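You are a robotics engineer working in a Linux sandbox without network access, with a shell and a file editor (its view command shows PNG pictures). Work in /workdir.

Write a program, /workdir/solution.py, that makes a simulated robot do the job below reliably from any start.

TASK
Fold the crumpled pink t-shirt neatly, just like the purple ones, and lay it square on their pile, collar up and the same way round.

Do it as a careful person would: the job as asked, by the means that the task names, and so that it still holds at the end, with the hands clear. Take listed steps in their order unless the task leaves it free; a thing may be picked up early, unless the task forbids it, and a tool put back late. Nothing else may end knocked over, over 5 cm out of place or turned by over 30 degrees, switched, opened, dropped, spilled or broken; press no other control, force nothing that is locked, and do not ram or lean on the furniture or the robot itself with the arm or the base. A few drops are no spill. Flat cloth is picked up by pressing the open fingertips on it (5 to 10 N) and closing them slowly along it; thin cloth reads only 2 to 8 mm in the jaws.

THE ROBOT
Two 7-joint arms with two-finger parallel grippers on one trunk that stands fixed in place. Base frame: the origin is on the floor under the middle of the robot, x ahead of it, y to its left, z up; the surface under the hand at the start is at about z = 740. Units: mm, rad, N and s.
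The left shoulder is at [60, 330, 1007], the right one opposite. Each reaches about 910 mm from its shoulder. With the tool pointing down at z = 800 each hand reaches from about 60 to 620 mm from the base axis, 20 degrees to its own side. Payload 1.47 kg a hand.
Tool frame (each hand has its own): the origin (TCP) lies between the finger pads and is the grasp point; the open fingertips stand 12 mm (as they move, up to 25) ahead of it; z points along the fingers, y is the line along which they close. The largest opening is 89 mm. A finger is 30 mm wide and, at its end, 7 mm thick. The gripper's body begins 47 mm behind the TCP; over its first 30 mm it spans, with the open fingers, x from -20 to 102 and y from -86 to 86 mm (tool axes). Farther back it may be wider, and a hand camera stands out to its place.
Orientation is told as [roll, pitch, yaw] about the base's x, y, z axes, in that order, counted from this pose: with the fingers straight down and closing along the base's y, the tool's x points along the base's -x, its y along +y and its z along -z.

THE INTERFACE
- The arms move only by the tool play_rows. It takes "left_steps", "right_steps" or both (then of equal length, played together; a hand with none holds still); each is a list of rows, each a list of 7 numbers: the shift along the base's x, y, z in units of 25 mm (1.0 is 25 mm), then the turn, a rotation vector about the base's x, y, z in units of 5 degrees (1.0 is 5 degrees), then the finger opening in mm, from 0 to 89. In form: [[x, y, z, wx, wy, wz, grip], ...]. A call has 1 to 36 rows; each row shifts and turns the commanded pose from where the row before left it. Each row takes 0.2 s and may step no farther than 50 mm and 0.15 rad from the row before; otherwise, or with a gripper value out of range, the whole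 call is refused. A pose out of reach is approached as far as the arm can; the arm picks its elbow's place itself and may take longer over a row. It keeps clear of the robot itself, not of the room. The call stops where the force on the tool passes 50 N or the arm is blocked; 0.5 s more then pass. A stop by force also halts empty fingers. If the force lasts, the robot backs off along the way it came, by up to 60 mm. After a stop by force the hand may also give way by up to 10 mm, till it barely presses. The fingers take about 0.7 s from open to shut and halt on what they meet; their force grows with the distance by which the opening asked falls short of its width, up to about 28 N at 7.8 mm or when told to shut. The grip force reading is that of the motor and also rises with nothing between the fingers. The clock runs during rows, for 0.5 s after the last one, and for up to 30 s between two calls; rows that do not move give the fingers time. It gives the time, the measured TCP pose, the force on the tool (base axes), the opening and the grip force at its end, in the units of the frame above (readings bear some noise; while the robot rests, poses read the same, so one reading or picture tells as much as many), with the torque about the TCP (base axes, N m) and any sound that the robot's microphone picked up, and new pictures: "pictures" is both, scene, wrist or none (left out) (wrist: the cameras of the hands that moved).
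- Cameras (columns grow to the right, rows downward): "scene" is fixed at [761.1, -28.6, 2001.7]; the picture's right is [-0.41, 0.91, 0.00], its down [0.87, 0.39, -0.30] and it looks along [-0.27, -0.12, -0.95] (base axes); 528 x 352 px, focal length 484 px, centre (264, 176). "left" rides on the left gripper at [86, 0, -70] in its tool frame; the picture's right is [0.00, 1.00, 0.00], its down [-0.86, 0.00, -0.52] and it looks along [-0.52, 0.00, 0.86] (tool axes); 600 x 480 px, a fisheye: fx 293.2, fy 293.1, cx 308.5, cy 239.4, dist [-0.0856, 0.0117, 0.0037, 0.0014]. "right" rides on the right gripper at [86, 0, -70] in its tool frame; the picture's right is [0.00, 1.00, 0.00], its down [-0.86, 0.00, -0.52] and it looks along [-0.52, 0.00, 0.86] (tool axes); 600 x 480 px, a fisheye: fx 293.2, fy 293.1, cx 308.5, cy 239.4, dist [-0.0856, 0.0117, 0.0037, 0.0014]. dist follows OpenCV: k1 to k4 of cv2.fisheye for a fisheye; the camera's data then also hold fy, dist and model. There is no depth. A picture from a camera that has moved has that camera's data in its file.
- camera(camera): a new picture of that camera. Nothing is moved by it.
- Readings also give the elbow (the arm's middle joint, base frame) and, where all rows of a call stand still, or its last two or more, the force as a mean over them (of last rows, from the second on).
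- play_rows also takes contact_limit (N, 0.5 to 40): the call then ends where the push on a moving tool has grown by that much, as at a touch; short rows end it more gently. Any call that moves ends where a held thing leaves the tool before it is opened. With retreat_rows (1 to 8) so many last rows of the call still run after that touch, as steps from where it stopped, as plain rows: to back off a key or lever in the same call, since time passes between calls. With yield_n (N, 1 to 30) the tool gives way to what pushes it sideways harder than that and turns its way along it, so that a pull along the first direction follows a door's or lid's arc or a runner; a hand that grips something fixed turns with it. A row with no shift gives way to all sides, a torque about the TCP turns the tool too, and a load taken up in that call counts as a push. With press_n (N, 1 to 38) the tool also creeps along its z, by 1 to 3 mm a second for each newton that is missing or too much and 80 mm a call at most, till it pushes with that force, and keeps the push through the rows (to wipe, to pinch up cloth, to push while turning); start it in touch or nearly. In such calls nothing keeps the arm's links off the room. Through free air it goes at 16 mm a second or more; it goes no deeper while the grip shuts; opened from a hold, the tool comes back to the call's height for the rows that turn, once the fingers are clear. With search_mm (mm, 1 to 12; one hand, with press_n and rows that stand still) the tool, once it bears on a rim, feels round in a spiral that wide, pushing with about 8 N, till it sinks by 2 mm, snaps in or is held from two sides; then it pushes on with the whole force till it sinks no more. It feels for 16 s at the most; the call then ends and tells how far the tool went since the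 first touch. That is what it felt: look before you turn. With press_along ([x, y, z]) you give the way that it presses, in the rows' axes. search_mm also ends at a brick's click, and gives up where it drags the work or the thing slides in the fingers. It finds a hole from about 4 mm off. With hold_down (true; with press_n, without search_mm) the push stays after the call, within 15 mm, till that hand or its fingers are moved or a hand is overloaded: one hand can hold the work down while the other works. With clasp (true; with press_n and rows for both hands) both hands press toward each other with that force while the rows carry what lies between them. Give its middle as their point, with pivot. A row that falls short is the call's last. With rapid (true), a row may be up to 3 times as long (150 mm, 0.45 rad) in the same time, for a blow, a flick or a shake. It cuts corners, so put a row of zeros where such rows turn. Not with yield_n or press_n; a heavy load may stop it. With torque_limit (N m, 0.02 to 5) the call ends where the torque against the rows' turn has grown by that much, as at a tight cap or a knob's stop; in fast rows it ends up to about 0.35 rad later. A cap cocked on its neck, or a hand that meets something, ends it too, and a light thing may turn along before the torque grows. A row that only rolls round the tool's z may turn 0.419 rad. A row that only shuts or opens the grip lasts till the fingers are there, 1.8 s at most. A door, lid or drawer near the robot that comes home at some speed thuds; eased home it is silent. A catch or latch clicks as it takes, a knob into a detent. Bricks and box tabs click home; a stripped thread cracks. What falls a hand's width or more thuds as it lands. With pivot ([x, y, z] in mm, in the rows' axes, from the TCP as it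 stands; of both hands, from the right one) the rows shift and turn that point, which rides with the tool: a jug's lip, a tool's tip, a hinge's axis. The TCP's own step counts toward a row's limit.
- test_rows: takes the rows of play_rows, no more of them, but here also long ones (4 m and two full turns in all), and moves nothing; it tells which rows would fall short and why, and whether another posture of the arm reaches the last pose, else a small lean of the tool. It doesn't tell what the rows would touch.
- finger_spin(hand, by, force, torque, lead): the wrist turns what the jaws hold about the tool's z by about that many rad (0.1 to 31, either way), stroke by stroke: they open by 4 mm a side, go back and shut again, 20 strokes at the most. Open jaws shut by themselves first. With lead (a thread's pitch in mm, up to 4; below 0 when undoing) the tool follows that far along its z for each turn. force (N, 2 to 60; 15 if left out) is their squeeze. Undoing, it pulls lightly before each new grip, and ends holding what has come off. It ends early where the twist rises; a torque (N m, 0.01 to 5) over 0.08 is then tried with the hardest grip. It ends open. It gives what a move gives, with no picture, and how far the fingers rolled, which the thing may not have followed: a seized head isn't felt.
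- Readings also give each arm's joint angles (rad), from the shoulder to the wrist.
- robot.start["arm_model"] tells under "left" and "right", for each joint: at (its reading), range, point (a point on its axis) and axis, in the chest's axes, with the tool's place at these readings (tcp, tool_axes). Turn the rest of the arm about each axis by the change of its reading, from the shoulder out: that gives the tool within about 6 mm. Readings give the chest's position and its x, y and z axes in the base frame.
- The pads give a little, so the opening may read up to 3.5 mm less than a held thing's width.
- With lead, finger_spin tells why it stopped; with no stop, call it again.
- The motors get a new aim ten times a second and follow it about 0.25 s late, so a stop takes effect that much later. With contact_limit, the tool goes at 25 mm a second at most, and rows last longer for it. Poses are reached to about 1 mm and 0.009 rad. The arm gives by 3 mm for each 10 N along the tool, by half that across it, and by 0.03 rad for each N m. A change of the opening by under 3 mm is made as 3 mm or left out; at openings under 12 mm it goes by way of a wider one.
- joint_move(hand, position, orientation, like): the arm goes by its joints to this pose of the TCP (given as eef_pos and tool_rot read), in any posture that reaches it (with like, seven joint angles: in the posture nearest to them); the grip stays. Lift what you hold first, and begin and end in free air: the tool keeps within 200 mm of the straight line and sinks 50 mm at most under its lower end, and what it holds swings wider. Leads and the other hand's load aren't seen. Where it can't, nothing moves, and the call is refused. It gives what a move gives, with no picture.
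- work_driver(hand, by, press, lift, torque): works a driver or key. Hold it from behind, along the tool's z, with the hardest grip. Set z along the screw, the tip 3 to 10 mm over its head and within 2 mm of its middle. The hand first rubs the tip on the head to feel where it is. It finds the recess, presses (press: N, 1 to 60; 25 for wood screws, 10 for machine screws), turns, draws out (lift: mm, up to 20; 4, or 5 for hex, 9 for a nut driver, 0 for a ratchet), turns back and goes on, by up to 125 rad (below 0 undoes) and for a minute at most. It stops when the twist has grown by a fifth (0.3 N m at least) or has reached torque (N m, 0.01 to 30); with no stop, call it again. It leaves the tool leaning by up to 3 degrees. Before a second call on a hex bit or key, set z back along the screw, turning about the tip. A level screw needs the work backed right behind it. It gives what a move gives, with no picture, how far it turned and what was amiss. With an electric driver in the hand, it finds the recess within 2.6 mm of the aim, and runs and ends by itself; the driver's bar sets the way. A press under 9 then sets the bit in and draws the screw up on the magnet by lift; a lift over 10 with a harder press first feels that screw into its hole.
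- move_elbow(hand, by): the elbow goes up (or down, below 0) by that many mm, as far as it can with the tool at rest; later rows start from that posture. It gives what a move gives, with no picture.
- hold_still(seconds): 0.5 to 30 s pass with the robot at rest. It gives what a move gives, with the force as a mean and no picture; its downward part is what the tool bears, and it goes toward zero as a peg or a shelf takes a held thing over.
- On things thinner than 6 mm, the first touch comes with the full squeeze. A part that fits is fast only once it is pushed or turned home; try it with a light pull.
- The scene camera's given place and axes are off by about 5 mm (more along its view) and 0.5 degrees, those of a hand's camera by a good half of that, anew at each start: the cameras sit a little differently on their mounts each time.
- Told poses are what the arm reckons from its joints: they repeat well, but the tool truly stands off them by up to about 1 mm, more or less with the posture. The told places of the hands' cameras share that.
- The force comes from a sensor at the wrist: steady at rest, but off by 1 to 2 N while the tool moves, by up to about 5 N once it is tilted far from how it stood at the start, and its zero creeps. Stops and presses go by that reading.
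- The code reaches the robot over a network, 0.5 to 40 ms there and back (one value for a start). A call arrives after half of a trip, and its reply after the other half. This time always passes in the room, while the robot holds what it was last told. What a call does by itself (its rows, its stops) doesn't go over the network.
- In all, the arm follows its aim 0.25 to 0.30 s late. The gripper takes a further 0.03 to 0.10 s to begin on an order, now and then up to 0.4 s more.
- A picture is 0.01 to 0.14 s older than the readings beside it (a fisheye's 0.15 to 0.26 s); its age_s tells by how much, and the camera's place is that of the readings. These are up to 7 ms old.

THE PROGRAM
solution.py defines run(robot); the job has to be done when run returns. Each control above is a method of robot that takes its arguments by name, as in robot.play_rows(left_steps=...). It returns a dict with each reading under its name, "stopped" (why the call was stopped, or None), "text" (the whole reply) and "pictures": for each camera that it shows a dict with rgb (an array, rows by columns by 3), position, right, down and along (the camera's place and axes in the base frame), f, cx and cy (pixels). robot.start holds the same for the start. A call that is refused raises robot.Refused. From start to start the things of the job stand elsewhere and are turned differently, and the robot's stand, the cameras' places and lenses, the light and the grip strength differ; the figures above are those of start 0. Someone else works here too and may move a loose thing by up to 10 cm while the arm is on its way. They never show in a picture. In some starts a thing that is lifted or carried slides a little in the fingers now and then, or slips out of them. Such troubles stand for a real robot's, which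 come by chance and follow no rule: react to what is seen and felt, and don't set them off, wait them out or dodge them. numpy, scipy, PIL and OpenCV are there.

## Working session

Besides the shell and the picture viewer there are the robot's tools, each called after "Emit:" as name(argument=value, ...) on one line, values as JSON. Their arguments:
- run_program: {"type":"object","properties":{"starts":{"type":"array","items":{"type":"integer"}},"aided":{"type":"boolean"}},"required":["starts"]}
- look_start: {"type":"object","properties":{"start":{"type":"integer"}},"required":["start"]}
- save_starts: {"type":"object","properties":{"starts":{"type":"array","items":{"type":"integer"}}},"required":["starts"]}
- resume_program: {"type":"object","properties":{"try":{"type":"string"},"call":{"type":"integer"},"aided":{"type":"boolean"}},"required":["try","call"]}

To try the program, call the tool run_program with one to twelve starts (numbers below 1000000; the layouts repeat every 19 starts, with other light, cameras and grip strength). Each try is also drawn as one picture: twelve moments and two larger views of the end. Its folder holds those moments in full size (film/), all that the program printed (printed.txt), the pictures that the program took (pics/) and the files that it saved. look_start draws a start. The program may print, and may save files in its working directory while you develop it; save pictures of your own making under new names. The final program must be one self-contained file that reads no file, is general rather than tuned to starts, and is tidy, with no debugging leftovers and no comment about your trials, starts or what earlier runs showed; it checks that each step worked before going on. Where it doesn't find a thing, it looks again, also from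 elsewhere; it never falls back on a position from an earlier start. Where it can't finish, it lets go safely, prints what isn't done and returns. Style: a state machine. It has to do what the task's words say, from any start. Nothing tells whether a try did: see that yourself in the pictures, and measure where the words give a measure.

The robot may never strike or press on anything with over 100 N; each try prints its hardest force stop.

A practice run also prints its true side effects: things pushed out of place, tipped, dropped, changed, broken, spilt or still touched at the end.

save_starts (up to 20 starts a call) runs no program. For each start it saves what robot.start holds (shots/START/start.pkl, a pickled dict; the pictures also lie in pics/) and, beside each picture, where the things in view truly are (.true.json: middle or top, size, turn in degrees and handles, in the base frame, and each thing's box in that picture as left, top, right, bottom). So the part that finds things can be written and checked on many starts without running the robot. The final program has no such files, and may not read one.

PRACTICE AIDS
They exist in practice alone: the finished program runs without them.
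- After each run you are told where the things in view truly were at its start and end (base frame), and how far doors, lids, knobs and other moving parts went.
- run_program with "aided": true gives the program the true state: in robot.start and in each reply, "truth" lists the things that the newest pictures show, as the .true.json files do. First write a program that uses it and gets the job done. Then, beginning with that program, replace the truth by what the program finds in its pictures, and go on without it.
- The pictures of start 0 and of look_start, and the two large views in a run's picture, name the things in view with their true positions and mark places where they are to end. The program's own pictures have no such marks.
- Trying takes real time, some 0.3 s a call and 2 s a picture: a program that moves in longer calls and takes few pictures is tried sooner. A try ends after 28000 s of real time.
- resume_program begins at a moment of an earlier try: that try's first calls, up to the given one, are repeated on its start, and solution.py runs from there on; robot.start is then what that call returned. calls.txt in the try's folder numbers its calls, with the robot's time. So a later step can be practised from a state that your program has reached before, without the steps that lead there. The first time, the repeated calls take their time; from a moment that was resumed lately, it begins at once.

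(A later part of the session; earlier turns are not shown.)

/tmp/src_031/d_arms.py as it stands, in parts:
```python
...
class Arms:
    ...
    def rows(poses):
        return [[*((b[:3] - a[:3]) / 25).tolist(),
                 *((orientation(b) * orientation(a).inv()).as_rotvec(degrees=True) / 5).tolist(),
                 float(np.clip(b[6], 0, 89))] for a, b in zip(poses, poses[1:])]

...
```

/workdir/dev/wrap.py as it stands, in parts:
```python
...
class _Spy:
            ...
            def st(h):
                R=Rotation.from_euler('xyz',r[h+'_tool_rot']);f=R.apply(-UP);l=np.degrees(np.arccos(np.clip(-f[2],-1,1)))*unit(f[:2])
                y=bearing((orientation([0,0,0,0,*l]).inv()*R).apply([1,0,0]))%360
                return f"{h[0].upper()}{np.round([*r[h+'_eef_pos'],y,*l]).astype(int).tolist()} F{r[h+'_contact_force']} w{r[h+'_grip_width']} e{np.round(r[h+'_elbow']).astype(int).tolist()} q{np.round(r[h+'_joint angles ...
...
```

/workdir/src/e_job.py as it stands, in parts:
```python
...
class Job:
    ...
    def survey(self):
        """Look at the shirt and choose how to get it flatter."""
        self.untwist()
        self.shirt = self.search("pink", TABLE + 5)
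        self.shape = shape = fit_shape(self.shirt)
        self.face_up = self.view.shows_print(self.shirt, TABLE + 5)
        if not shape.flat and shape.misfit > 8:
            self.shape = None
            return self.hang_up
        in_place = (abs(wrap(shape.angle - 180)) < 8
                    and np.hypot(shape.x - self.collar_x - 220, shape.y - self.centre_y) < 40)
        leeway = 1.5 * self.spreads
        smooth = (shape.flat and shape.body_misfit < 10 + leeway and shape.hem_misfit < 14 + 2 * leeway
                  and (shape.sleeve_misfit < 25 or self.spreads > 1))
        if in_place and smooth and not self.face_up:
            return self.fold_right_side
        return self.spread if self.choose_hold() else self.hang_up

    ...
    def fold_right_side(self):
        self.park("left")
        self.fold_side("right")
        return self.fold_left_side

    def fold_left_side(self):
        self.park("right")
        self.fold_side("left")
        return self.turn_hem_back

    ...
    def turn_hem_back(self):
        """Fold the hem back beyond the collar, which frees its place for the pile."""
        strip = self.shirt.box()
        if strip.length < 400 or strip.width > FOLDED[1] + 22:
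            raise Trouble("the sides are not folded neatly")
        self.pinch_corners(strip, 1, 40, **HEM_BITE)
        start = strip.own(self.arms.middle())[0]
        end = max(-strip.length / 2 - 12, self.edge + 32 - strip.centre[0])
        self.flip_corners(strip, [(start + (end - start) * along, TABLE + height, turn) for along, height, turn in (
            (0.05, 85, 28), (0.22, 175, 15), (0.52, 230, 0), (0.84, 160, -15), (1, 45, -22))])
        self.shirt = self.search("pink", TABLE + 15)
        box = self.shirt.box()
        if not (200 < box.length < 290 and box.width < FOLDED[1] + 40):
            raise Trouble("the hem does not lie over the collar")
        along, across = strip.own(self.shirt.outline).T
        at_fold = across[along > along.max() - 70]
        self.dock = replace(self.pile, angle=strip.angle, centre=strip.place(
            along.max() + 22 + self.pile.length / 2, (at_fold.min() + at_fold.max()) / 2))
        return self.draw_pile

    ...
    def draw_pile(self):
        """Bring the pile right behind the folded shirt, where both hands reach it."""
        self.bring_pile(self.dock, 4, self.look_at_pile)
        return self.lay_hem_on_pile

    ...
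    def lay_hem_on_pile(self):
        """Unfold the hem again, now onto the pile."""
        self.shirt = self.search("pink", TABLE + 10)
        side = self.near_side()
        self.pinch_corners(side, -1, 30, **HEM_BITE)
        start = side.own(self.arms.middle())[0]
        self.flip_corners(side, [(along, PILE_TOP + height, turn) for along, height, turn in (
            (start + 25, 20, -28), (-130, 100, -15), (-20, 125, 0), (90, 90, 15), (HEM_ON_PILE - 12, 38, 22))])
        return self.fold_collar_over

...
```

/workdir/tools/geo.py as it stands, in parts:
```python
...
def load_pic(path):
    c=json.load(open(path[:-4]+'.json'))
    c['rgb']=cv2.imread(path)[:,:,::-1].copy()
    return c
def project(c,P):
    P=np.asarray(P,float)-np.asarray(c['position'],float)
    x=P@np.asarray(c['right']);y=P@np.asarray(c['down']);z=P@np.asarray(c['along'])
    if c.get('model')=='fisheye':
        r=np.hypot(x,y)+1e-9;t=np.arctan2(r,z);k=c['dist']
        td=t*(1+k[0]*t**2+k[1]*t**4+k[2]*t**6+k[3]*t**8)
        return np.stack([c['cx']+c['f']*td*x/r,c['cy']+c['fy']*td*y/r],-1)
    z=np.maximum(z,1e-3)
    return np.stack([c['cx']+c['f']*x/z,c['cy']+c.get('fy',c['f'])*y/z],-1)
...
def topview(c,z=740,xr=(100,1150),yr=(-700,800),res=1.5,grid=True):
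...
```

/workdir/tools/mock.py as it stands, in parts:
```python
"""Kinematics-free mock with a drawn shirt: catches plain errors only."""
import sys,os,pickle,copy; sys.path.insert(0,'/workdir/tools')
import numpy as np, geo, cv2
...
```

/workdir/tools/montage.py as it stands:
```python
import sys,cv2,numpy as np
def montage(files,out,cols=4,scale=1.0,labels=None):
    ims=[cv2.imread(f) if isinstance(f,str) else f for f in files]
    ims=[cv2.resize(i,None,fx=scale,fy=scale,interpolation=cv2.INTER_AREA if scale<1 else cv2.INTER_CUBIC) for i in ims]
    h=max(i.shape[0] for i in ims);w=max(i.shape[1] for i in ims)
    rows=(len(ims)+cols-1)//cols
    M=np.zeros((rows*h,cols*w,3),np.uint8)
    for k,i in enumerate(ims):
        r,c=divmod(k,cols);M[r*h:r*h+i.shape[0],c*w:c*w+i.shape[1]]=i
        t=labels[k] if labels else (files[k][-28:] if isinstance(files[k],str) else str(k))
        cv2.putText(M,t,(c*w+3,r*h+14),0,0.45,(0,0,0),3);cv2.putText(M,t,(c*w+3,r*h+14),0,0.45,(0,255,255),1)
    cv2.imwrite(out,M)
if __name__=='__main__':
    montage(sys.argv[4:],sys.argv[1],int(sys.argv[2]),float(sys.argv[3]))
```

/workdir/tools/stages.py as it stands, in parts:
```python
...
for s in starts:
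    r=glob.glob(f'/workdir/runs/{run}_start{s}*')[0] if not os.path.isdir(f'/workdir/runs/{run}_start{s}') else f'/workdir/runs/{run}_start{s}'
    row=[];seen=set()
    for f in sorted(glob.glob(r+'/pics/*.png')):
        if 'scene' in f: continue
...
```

```bash
cd /workdir; for s in 20 21 26 27 28 30 31 36; do echo "--- $s"; grep -v "^    [TP]\|border" runs/031_start$s/log.txt | grep -B5 "^Trouble" | head -15 | cut -c1-260; done
```

```text
--- 20
#121 t=294.8 n=8 dt=2.4 real=3  L[465,340,1120,180,0,0] F[-0.3,0.3,0.2] w88.8 e[46,344,1304] q[0.2,-0.2,-0.2,1.8,-0.0,1.5,0.0] R[465,-161,1119,180,0,0] F[-0.2,0.0,-0.3] w78.8 e[100,-372,1299] q[1.5,-0.2,-1.0,1.7,-0.2,1.5,0.6]
#122 t=296.8 n=0 dt=2.0 real=3  R[465,-160,1120,180,0,0] F[0.1,-0.1,-0.1] w78.8 e[76,-323,1304] q[0.4,-0.1,0.0,1.7,0.0,1.5,0.4]
#123 t=297.9 n=3 dt=1.1 real=1  L[451,400,1219,180,0,0] F[-0.2,0.3,-0.1] w88.8 e[67,344,1304] q[0.2,-0.2,-0.3,1.5,-0.0,1.8,-0.1]
#124 t=300.0 n=7 dt=2.1 real=4 PIC R[547,61,1180,180,12,0] F[0.1,0.0,-0.1] w87.6 e[231,-176,1195] q[0.7,0.7,0.1,0.4,-0.2,1.8,0.7]
    ! right hand out of reach, approached as far as the arm can: row 6 (row 6: the arm is stretched; short by 36.0 mm and 0.035 rad)
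Trouble: a hand did not get to its place
--
#128 t=310.4 n=10 dt=2.5 real=5 PIC R[283,146,896,247,0,0] F[0.1,0.1,0.1] w27.9 e[138,-227,1275] q[0.8,0.3,0.4,1.9,-0.1,1.0,0.0]
#129 t=311.6 n=3 dt=1.2 real=6  R[295,146,773,247,0,0] F[-0.1,0.0,0.3] w27.9 e[177,-185,1239] q[0.8,0.5,0.3,2.0,-0.3,0.7,0.1]
#130 t=317.8 n=4 dt=6.2 real=70  R[296,147,770,247,0,1] F[0.6,0.0,5.2] w3.2 e[179,-184,1238] q[0.8,0.5,0.3,2.0,-0.3,0.7,0.1]
#131 t=321.5 n=26 dt=3.7 real=35  R[470,-42,1269,182,5,0] F[0.0,0.0,-0.7] w2.9 e[209,-220,1240] q[0.6,0.5,0.1,0.4,-0.1,2.2,0.6]
    ! right hand out of reach, approached as far as the arm can: row 14 (row 14: the arm is stretched; short by 10.0 mm and 0.035 rad)
Trouble: a hand did not get to its place
--
#144 t=354.3 n=6 dt=1.8 real=8  R[414,-148,949,180,-1,0] F[-0.1,0.1,-0.2] w50.1 e[64,-361,1303] q[0.9,-0.2,-0.4,2.3,-0.1,1.0,0.6]
--- 21
#129 t=303.1 n=6 dt=2.5 real=15  L[756,123,960,295,9,-15] F[0.3,0.1,0.9] w27.6 e[301,272,1171] q[0.2,0.8,-0.0,1.0,0.3,1.2,2.2] R[764,-21,962,71,19,15] F[-0.4,0.2,-0.7] w28.1 e[285,-215,1165] q[0.5,0.8,-0.3,1.0,0.4,0.9,2.1]
== check_stack
#130 t=307.5 n=15 dt=4.4 real=4  L[499,350,1222,180,0,0] F[-0.2,-0.3,0.0] w27.6 e[115,333,1300] q[-0.0,0.0,-0.0,1.3,-0.0,1.8,-0.0]
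#131 t=310.7 n=15 dt=3.2 real=5 PIC R[630,40,1150,168,18,2] F[-0.4,0.0,-0.7] w84.8 e[254,-185,1180] q[0.7,0.8,-0.1,0.5,-0.1,1.6,0.8]
    ! right hand out of reach, approached as far as the arm can: row 13 (row 13: the arm is stretched; short by 10.0 mm and 0.07 rad)
Trouble: a hand did not get to its place
--
#135 t=321.8 n=13 dt=3.4 real=4 PIC R[575,40,961,270,0,0] F[-0.1,0.3,-0.5] w27.6 e[230,-209,1219] q[0.6,0.6,0.0,1.2,-0.0,1.3,-1.0]
#136 t=323.2 n=3 dt=1.4 real=5  R[584,40,836,270,0,0] F[0.2,0.1,-0.1] w28.1 e[251,-197,1193] q[0.6,0.7,0.0,1.4,-0.0,1.0,-0.9]
#137 t=325.0 n=4 dt=1.8 real=32  R[584,41,831,270,0,0] F[-0.7,0.4,5.2] w3.2 e[251,-197,1192] q[0.6,0.7,0.0,1.4,-0.0,1.0,-0.9]
#138 t=328.6 n=28 dt=3.6 real=73  R[535,-77,1237,192,4,0] F[0.0,0.1,-1.0] w3.2 e[241,-229,1221] q[0.6,0.6,-0.2,0.4,0.1,2.1,0.2]
    ! right hand out of reach, approached as far as the arm can: row 15 (row 15: the arm is stretched; short by 17.0 mm and 0.087 rad)
Trouble: a hand did not get to its place
--
#143 t=340.4 n=12 dt=3.0 real=4 PIC R[431,-93,898,266,0,0] F[0.0,0.2,-0.3] w28.1 e[103,-303,1300] q[0.6,-0.0,-0.0,2.3,0.0,0.9,-0.9]
--- 26
#89 t=216.3 n=9 dt=2.4 real=4  L[464,341,1120,180,0,0] F[0.1,0.4,-0.3] w88.8 e[44,350,1304] q[0.3,-0.2,-0.3,1.8,-0.1,1.5,0.0] R[466,-159,1120,180,0,0] F[0.5,0.9,0.3] w79.5 e[95,-363,1301] q[1.4,-0.2,-0.9,1.7,-0.2,1.5,0.5]
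#90 t=218.3 n=0 dt=2.0 real=2  R[465,-160,1120,180,0,0] F[0.5,-0.2,0.6] w79.2 e[76,-323,1304] q[0.4,-0.1,0.0,1.7,0.0,1.5,0.4]
#91 t=219.5 n=3 dt=1.2 real=1  L[450,400,1220,180,0,0] F[0.1,0.0,-0.3] w88.5 e[64,348,1304] q[0.2,-0.2,-0.4,1.5,-0.1,1.8,-0.1]
#92 t=221.4 n=8 dt=1.9 real=4 PIC R[550,53,1175,180,11,0] F[0.3,-0.1,0.4] w86.4 e[236,-178,1193] q[0.7,0.7,0.1,0.4,-0.2,1.9,0.7]
    ! right hand out of reach, approached as far as the arm can: row 6 (row 6: the arm is stretched; short by 19.0 mm and 0.017 rad)
Trouble: a hand did not get to its place
--
#96 t=231.1 n=11 dt=2.8 real=4 PIC R[288,148,897,256,0,0] F[0.3,-0.3,0.6] w27.9 e[146,-229,1273] q[0.7,0.3,0.5,1.9,-0.2,1.0,-0.1]
#97 t=232.5 n=3 dt=1.4 real=6  R[291,136,772,255,0,0] F[0.9,0.1,0.8] w27.9 e[183,-193,1241] q[0.7,0.5,0.4,2.0,-0.3,0.7,0.0]
#98 t=234.5 n=4 dt=2.0 real=27  R[292,137,767,255,0,0] F[0.8,-1.4,5.9] w2.1 e[185,-191,1239] q[0.7,0.5,0.4,2.0,-0.3,0.7,0.0]
#99 t=238.2 n=27 dt=3.7 real=42  R[470,-34,1267,183,5,0] F[0.6,0.3,-0.5] w2.1 e[212,-215,1235] q[0.6,0.5,0.3,0.4,-0.2,2.2,0.6]
    ! right hand out of reach, approached as far as the arm can: row 15 (row 15: the arm is stretched; short by 14.0 mm and 0.052 rad)
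Trouble: a hand did not get to its place
--
#108 t=256.5 n=2 dt=1.0 real=7 PIC R[369,-71,898,257,0,0] F[1.0,0.0,0.1] w38.1 e[66,-315,1304] q[0.5,-0.1,0.2,2.4,0.0,0.9,-0.7]
--- 27
#81 t=197.2 n=8 dt=2.3 real=2  L[466,340,1120,180,0,0] F[-0.6,0.4,0.4] w88.7 e[45,362,1303] q[0.5,-0.3,-0.4,1.8,-0.1,1.5,0.1] R[465,-160,1120,180,0,0] F[0.1,-0.2,-0.3] w79.6 e[108,-383,1296] q[1.6,-0.3,-1.0,1.7,-0.2,1.6,0.6]
#82 t=199.4 n=0 dt=2.2 real=2  R[465,-160,1120,180,0,0] F[0.3,0.3,-0.4] w79.6 e[77,-323,1304] q[0.4,-0.1,-0.0,1.7,-0.0,1.5,0.4]
#83 t=200.5 n=3 dt=1.1 real=1  L[450,400,1220,180,0,0] F[-0.2,-0.4,0.2] w88.7 e[66,355,1304] q[0.4,-0.2,-0.5,1.5,-0.1,1.8,-0.1]
#84 t=202.6 n=7 dt=2.1 real=3 PIC R[556,52,1180,180,12,0] F[-0.4,0.8,-0.7] w88.4 e[236,-178,1193] q[0.7,0.7,0.0,0.4,-0.2,1.8,0.7]
    ! right hand out of reach, approached as far as the arm can: row 6 (row 6: the arm is stretched; short by 44.0 mm and 0.035 rad)
Trouble: a hand did not get to its place
--
#88 t=211.8 n=10 dt=2.6 real=4 PIC R[282,152,896,248,0,0] F[-0.1,-0.1,-0.3] w28.4 e[126,-218,1275] q[1.0,0.3,0.2,1.9,-0.1,1.0,0.0]
#89 t=213.1 n=3 dt=1.3 real=4  R[282,150,773,248,0,0] F[-0.1,0.2,0.3] w28.4 e[156,-174,1242] q[1.0,0.5,0.2,2.0,-0.1,0.7,0.0]
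#90 t=214.9 n=4 dt=1.8 real=15  R[284,151,769,247,0,0] F[1.9,-0.8,6.3] w2.0 e[157,-172,1240] q[1.0,0.5,0.2,2.0,-0.1,0.7,0.1]
#91 t=218.9 n=26 dt=4.0 real=32  R[470,-35,1266,182,5,0] F[0.7,0.1,-0.8] w2.0 e[214,-213,1234] q[0.7,0.5,-0.0,0.4,-0.0,2.2,0.6]
    ! right hand out of reach, approached as far as the arm can: row 14 (row 14: the arm is stretched; short by 12.0 mm and 0.035 rad)
Trouble: a hand did not get to its place
--
#100 t=236.0 n=2 dt=0.9 real=14 PIC R[376,-41,897,264,0,0] F[0.0,0.3,0.1] w38.0 e[90,-304,1302] q[0.8,-0.0,-0.1,2.3,-0.0,0.9,-0.7]
--- 28
#81 t=195.5 n=9 dt=3.1 real=3  L[464,294,1120,180,0,0] F[0.0,0.2,0.1] w88.8 e[47,351,1304] q[0.4,-0.2,-0.3,1.8,-0.1,1.5,0.1] R[465,-206,1120,180,0,0] F[-0.1,-0.5,-0.5] w79.5 e[49,-260,1296] q[2.3,0.3,-2.2,1.8,0.2,1.6,0.1]
#82 t=198.7 n=0 dt=3.2 real=3  R[465,-206,1120,180,0,0] F[0.1,-0.3,-0.8] w79.5 e[63,-331,1305] q[0.3,-0.2,-0.0,1.8,-0.0,1.5,0.3]
#83 t=200.7 n=3 dt=2.0 real=2  L[450,354,1220,180,0,0] F[-0.1,0.0,-0.4] w88.8 e[63,348,1304] q[0.4,-0.2,-0.3,1.5,-0.1,1.8,0.0]
#84 t=203.6 n=8 dt=2.9 real=4 PIC R[564,41,1183,180,13,0] F[-0.3,-0.2,-0.3] w86.5 e[246,-173,1178] q[0.7,0.8,0.1,0.3,-0.2,1.9,0.6]
    ! right hand out of reach, approached as far as the arm can: row 7 (row 7: the arm is stretched; short by 26.0 mm and 0.017 rad)
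Trouble: a hand did not get to its place
--
#92 t=224.8 n=6 dt=1.7 real=15  R[418,-193,953,180,0,0] F[0.1,-0.2,-0.8] w49.5 e[30,-328,1303] q[0.2,-0.3,0.1,2.4,0.1,1.1,0.3]
#93 t=226.9 n=7 dt=2.1 real=7 PIC L[465,183,1220,180,12,0] F[0.0,0.0,-0.3] w88.8 e[50,336,1304] q[0.4,-0.2,-0.0,1.6,-0.1,1.6,0.4] R[465,-97,1220,180,12,0] F[-0.1,-0.4,-0.5] w88.8 e[83,-308,1303] q[0.2,-0.1,0.3,1.4,-0.1,1.6,0.6]
#94 t=228.3 n=4 dt=1.4 real=1  L[450,354,1220,180,0,-1] F[0.0,-0.1,-0.2] w88.8 e[62,345,1304] q[0.3,-0.2,-0.3,1.5,-0.0,1.8,-0.0]
#95 t=230.2 n=6 dt=1.9 real=3 PIC R[559,43,1193,180,14,0] F[0.1,-0.4,-0.2] w88.8 e[237,-179,1193] q[0.6,0.7,0.3,0.4,-0.4,1.9,0.7]
    ! right hand out of reach, approached as far as the arm can: row 5 (row 5: the arm is stretched; short by 26.0 mm and 0.0 rad)
Trouble: a hand did not get to its place
--
== take_off
--- 30
#105 t=282.4 n=8 dt=2.6 real=3  L[513,340,1120,180,0,0] F[0.1,-0.4,0.1] w88.9 e[93,339,1303] q[0.4,-0.1,-0.4,1.7,-0.0,1.5,0.0] R[512,-160,1121,180,0,0] F[-0.2,0.1,0.1] w78.8 e[114,-290,1297] q[1.4,0.1,-1.1,1.6,0.1,1.6,0.3]
#106 t=284.4 n=0 dt=2.0 real=2  R[513,-160,1121,180,0,0] F[-0.1,-0.2,0.2] w78.8 e[121,-305,1297] q[0.5,0.0,-0.2,1.5,0.0,1.6,0.4]
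#107 t=285.6 n=3 dt=1.2 real=1  L[498,399,1219,180,0,0] F[0.0,-0.5,0.0] w88.9 e[119,336,1299] q[0.3,0.0,-0.5,1.3,0.0,1.8,-0.2]
#108 t=287.3 n=7 dt=1.7 real=3 PIC R[612,43,1150,180,16,0] F[0.5,0.1,-0.6] w87.6 e[260,-176,1165] q[0.7,0.8,-0.1,0.3,-0.1,1.7,0.6]
    ! right hand out of reach, approached as far as the arm can: row 5 (row 5: the arm is stretched; short by 10.0 mm and 0.017 rad)
Trouble: a hand did not get to its place
--
#112 t=298.4 n=11 dt=2.9 real=4 PIC R[363,162,897,255,0,0] F[0.0,-0.2,0.1] w28.4 e[160,-194,1252] q[0.9,0.4,0.1,1.7,-0.1,1.0,-0.3]
#113 t=299.6 n=3 dt=1.2 real=4  R[367,158,774,255,0,0] F[0.2,0.0,0.9] w28.4 e[187,-162,1217] q[0.9,0.6,0.1,1.8,-0.1,0.8,-0.2]
#114 t=301.4 n=4 dt=1.8 real=13  R[367,158,770,255,0,0] F[0.9,-1.2,5.0] w2.4 e[187,-160,1216] q[0.9,0.6,0.1,1.8,-0.1,0.7,-0.2]
#115 t=305.6 n=27 dt=4.2 real=25  R[499,-8,1229,193,4,0] F[0.0,-0.1,-0.5] w2.4 e[229,-201,1215] q[0.7,0.6,-0.0,0.4,-0.0,2.1,0.4]
    ! right hand out of reach, approached as far as the arm can: row 14 (row 14: the arm is stretched; short by 26.0 mm and 0.087 rad)
Trouble: a hand did not get to its place
--
#120 t=317.9 n=11 dt=2.8 real=5 PIC R[414,26,897,255,0,0] F[-0.4,0.1,0.3] w28.4 e[136,-256,1285] q[0.8,0.2,0.0,2.0,-0.0,0.9,-0.5]
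--- 31
#79 t=185.9 n=9 dt=2.5 real=3  L[511,295,1120,180,0,0] F[0.2,-0.1,0.1] w88.9 e[91,328,1303] q[0.1,-0.1,-0.0,1.7,-0.0,1.5,0.1] R[511,-205,1120,180,0,0] F[0.5,0.4,0.7] w79.2 e[109,-334,1301] q[1.5,-0.1,-1.2,1.6,-0.1,1.5,0.3]
#80 t=188.1 n=0 dt=2.2 real=2  R[511,-204,1120,180,0,0] F[0.3,0.3,0.7] w79.2 e[107,-321,1301] q[0.9,-0.0,-0.6,1.6,-0.0,1.5,0.3]
#81 t=189.2 n=3 dt=1.1 real=1  L[496,356,1220,180,0,0] F[0.4,-0.5,0.3] w88.9 e[111,333,1300] q[0.0,-0.0,-0.1,1.3,0.0,1.8,-0.1]
#82 t=191.2 n=8 dt=2.0 real=3 PIC R[600,35,1160,180,14,0] F[1.0,0.2,0.4] w88.1 e[254,-180,1175] q[0.8,0.8,-0.5,0.4,0.2,1.8,0.5]
    ! right hand out of reach, approached as far as the arm can: row 6 (row 6: the arm is stretched; short by 9.0 mm and 0.0 rad)
Trouble: a hand did not get to its place
--
#86 t=201.4 n=11 dt=2.8 real=4 PIC R[334,132,897,248,0,0] F[0.5,0.4,0.3] w28.1 e[116,-206,1272] q[1.2,0.3,-0.2,1.9,0.1,1.0,-0.2]
#87 t=202.8 n=3 dt=1.4 real=5  R[341,124,772,248,0,0] F[0.6,0.5,1.5] w28.1 e[140,-162,1239] q[1.2,0.5,-0.2,2.0,0.1,0.7,-0.2]
#88 t=204.9 n=4 dt=2.1 real=18  R[342,124,770,248,1,0] F[1.2,-0.6,6.0] w3.1 e[140,-161,1238] q[1.2,0.5,-0.2,2.0,0.1,0.7,-0.2]
#89 t=208.4 n=26 dt=3.5 real=27  R[513,-83,1260,184,5,0] F[0.3,0.0,0.2] w2.7 e[221,-233,1238] q[0.6,0.5,-0.3,0.4,0.2,2.1,0.4]
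    ! right hand out of reach, approached as far as the arm can: row 14 (row 14: the arm is stretched; short by 24.0 mm and 0.07 rad)
Trouble: a hand did not get to its place
--
#94 t=220.5 n=10 dt=2.5 real=3 PIC R[431,-38,897,247,0,0] F[0.4,0.3,0.6] w28.5 e[122,-279,1294] q[0.7,0.1,-0.1,2.1,0.0,0.9,-0.5]
--- 36
   fit [748.1, 59.7, 98.3, 270.2, 0.8, 13.2, 52.6, 60.2, 26.7] area 52540.0
== hang_up
#51 t=131.5 n=7 dt=3.6 real=4  L[431,499,1151,180,0,0] F[0.2,-0.2,-0.4] w89.0 e[52,328,1305] q[-0.4,-0.2,-0.0,1.7,0.0,1.6,-0.4]
#52 t=132.8 n=4 dt=1.3 real=3 PIC R[566,29,1194,180,14,0] F[0.2,0.0,-0.4] w88.3 e[238,-186,1197] q[0.7,0.7,0.1,0.4,-0.2,1.9,0.6]
    ! right hand out of reach, approached as far as the arm can: row 3 (row 3: the arm is stretched; short by 28.0 mm and 0.0 rad)
Trouble: a hand did not get to its place
--
   fit [751.2, 56.1, 96.6, 270.0, 0.6, 13.0, 49.2, 56.2, 21.3] area 52488.0
== hang_up
#55 t=142.7 n=7 dt=3.7 real=3  L[431,498,1150,180,0,0] F[0.2,-0.2,-0.2] w89.0 e[51,327,1305] q[-0.4,-0.2,-0.0,1.7,-0.0,1.6,-0.4]
#56 t=145.0 n=4 dt=2.3 real=3 PIC R[564,28,1197,180,13,0] F[0.3,-0.1,0.0] w89.0 e[234,-189,1203] q[0.7,0.7,-0.0,0.4,-0.1,1.8,0.6]
    ! right hand out of reach, approached as far as the arm can: row 3 (row 3: the arm is stretched; short by 29.0 mm and 0.0 rad)
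Trouble: a hand did not get to its place
--
   fit [803.0, 22.2, 197.7, 142.2, -24.1, 12.6, 81.9, 116.5, 100.2] area 52472.0
```

```bash
cd /workdir; XR=200,860 YR=-300,420 python tools/looks.py 'runs/031_start20,runs/031_start21,runs/031_start22,runs/031_start26,runs/031_start30,runs/031_start31' 2.7 2 9; cp view/m.png view/a.png;  XR=200,860 YR=-300,420 python tools/looks.py 'runs/031_start27,runs/031_start28,runs/031_start32,runs/031_start34,runs/031_start36,runs/031_start37' 2.7 2 9
```

```text
(no output)
```

View /workdir/view/a.png

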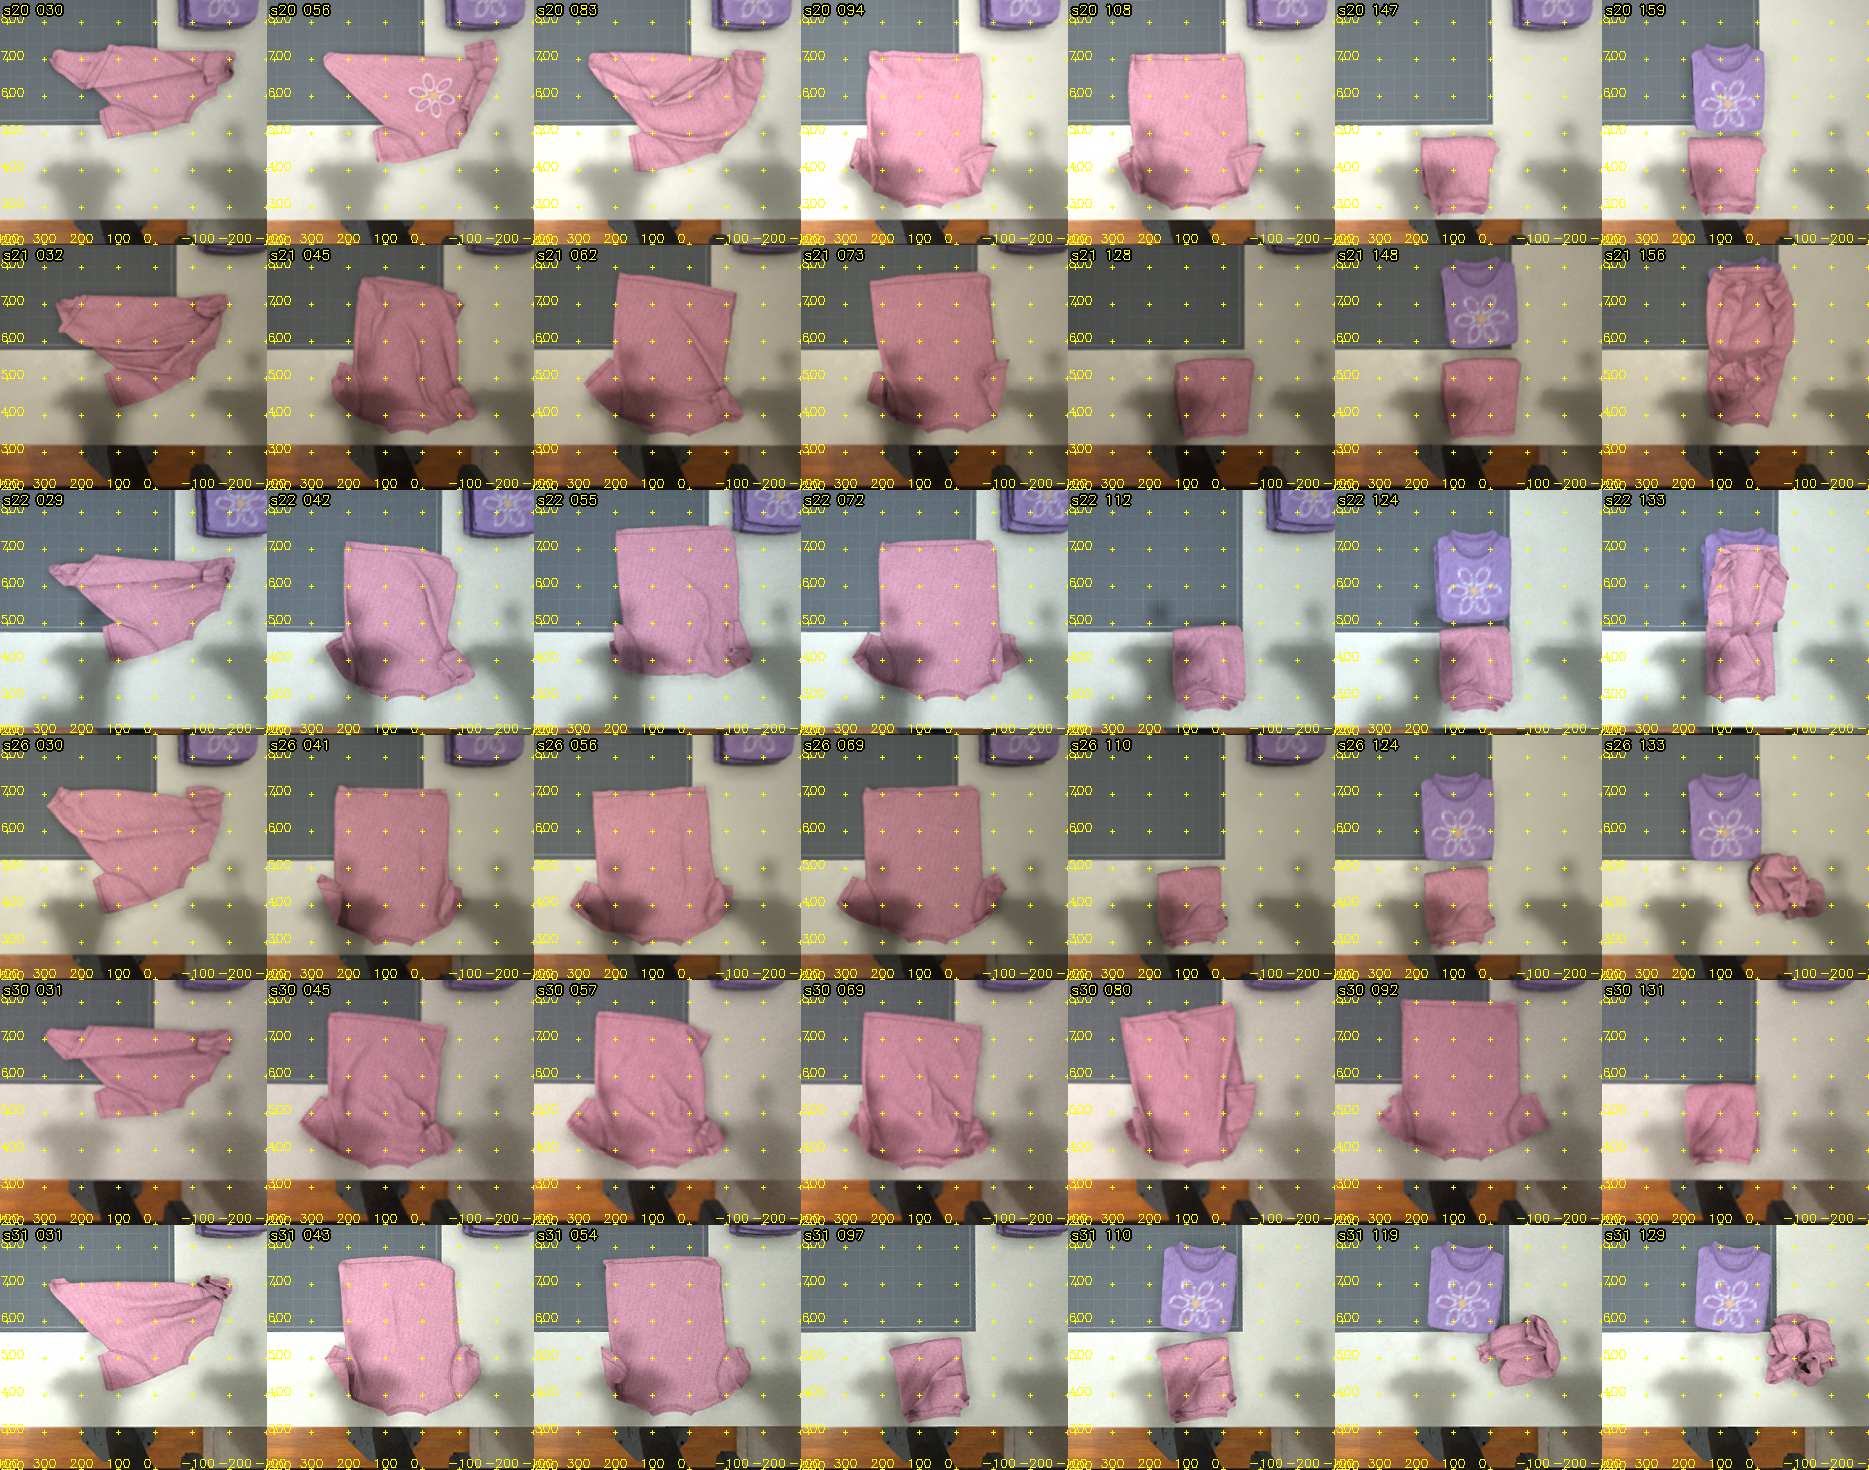

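View /workdir/view/m.png

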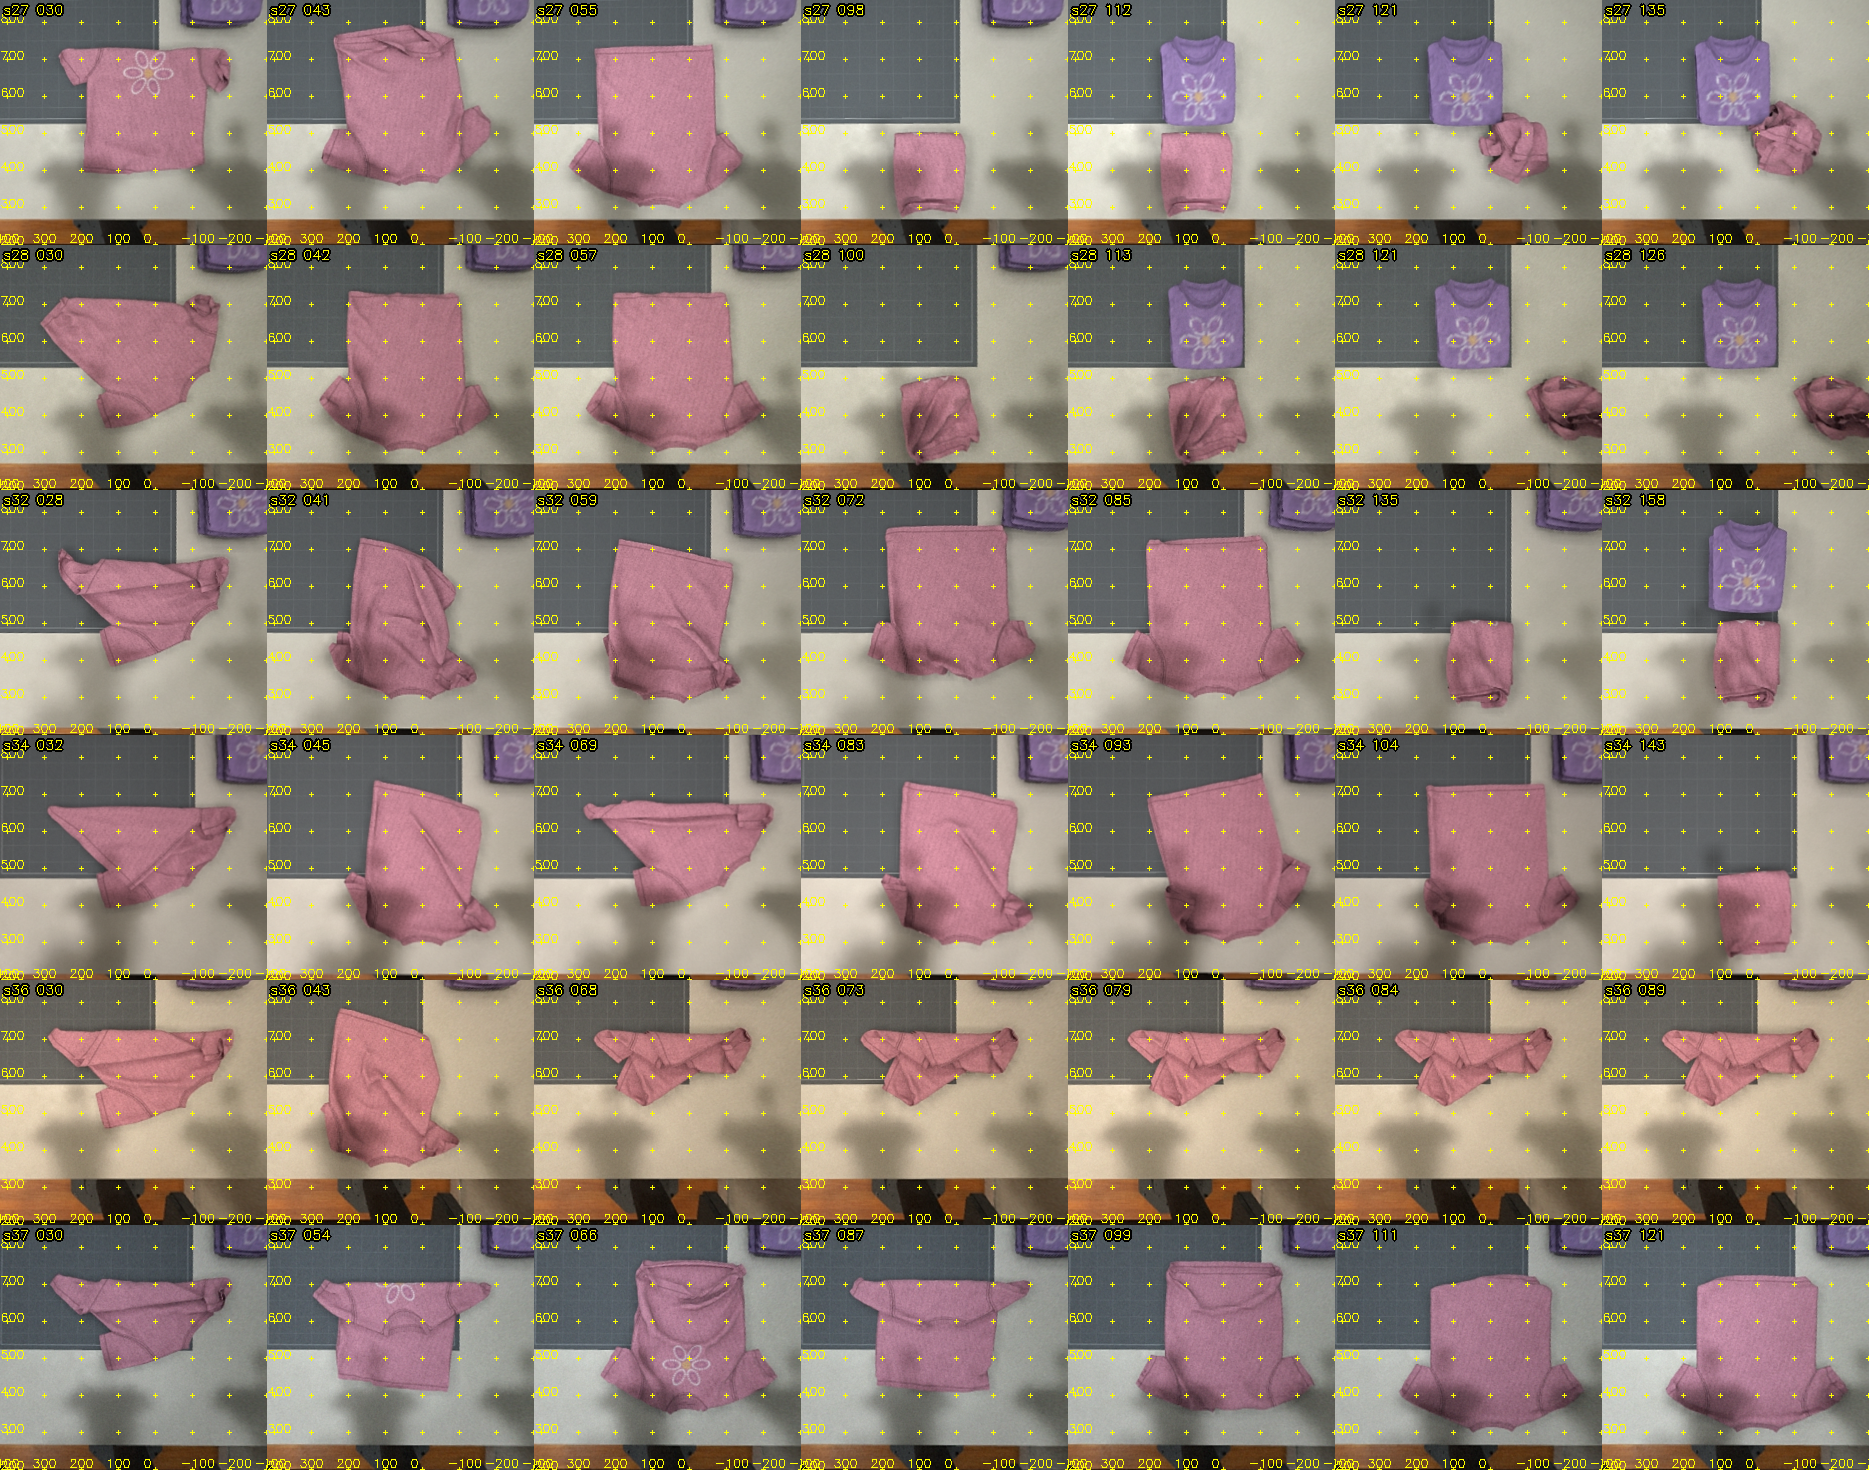

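```bash
cd /workdir; cat > tools/fold.py <<'E'
"""fold.py RUN starts [which] : the looks from the flat shirt to the checked package (which: attempt, default 0)"""
import sys,glob,os,re; sys.path.insert(0,'/workdir/tools')
import geo,numpy as np,cv2
from montage import montage
def shots(r):
    """[(state, hands, TCP, file)] for every picture call of the log"""
    fs={}
    for f in glob.glob(r+'/pics/*.png'):
        if 'scene' not in f: fs.setdefault(int(os.path.basename(f).split('_')[0]),[]).append(f)
    keys=sorted(fs);state='';calls=[]
    for l in open(r+'/log.txt'):
        if l.startswith('== '): state=l.split()[1]
        if l.startswith('#') and ' PIC ' in l: calls.append(state)
    keys=keys[-len(calls):]
    return [(st,k,sorted(fs[k])) for st,k in zip(calls,keys)]
if __name__=='__main__':
    run=sys.argv[1];res=float(os.environ.get('RES',1.8));ims=[];lab=[];rows=[]
    for s in sys.argv[2].split(','):
        s,_,w=s.partition(':');w=int(w or 0)
        sh=[(st,k,geo.load_pic(f[-1])) for st,k,f in shots(f'/workdir/runs/{run}_start{s}')]
        sh=[x for x in sh if x[2]['position'][2]>1100]
        begins=[i for i in range(1,len(sh)) if sh[i][0]=='fold_right_side' and sh[i-1][0]!='fold_right_side']
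        if not begins: continue
        i=begins[w];row=[sh[i-1]]
        for x in sh[i:]:
            if x[0] in('draw_pile','lay_hem_on_pile'): continue
            if x[0] not in('fold_right_side','fold_left_side','turn_hem_back','fold_collar_over','check_stack'): break
            row.append(x)
        cy=np.mean([geo.load_pic(f)['position'][1] for st,k,F in shots(f'/workdir/runs/{run}_start{s}') if k==row[0][1] for f in F])
        rows.append([(f'{s} {k} {st[:9]}',geo.topview(c,z=818 if st=='check_stack' else 750,xr=(260,830),yr=(cy-w2,cy+w2),res=res)) for j,(st,k,c) in enumerate(row) for w2 in [260 if j<3 else 215 if j<4 else 140]])
    W=max(sum(i.shape[1] for _,i in r) for r in rows);out=[]
    for r in rows:
        for l,i in r: cv2.putText(i,l,(25,12),0,0.42,(0,0,0),3);cv2.putText(i,l,(25,12),0,0.42,(0,255,255),1)
        im=np.hstack([i for _,i in r]);out.append(np.pad(im,((0,2),(0,W-im.shape[1]),(0,0))))
    cv2.imwrite('/workdir/view/m.png',np.vstack(out))
E
python tools/fold.py 031 21,22,32,34,37; cp view/m.png view/a.png; python tools/fold.py 031 20,26,27,28,30,31
```

```text
(no output)
```

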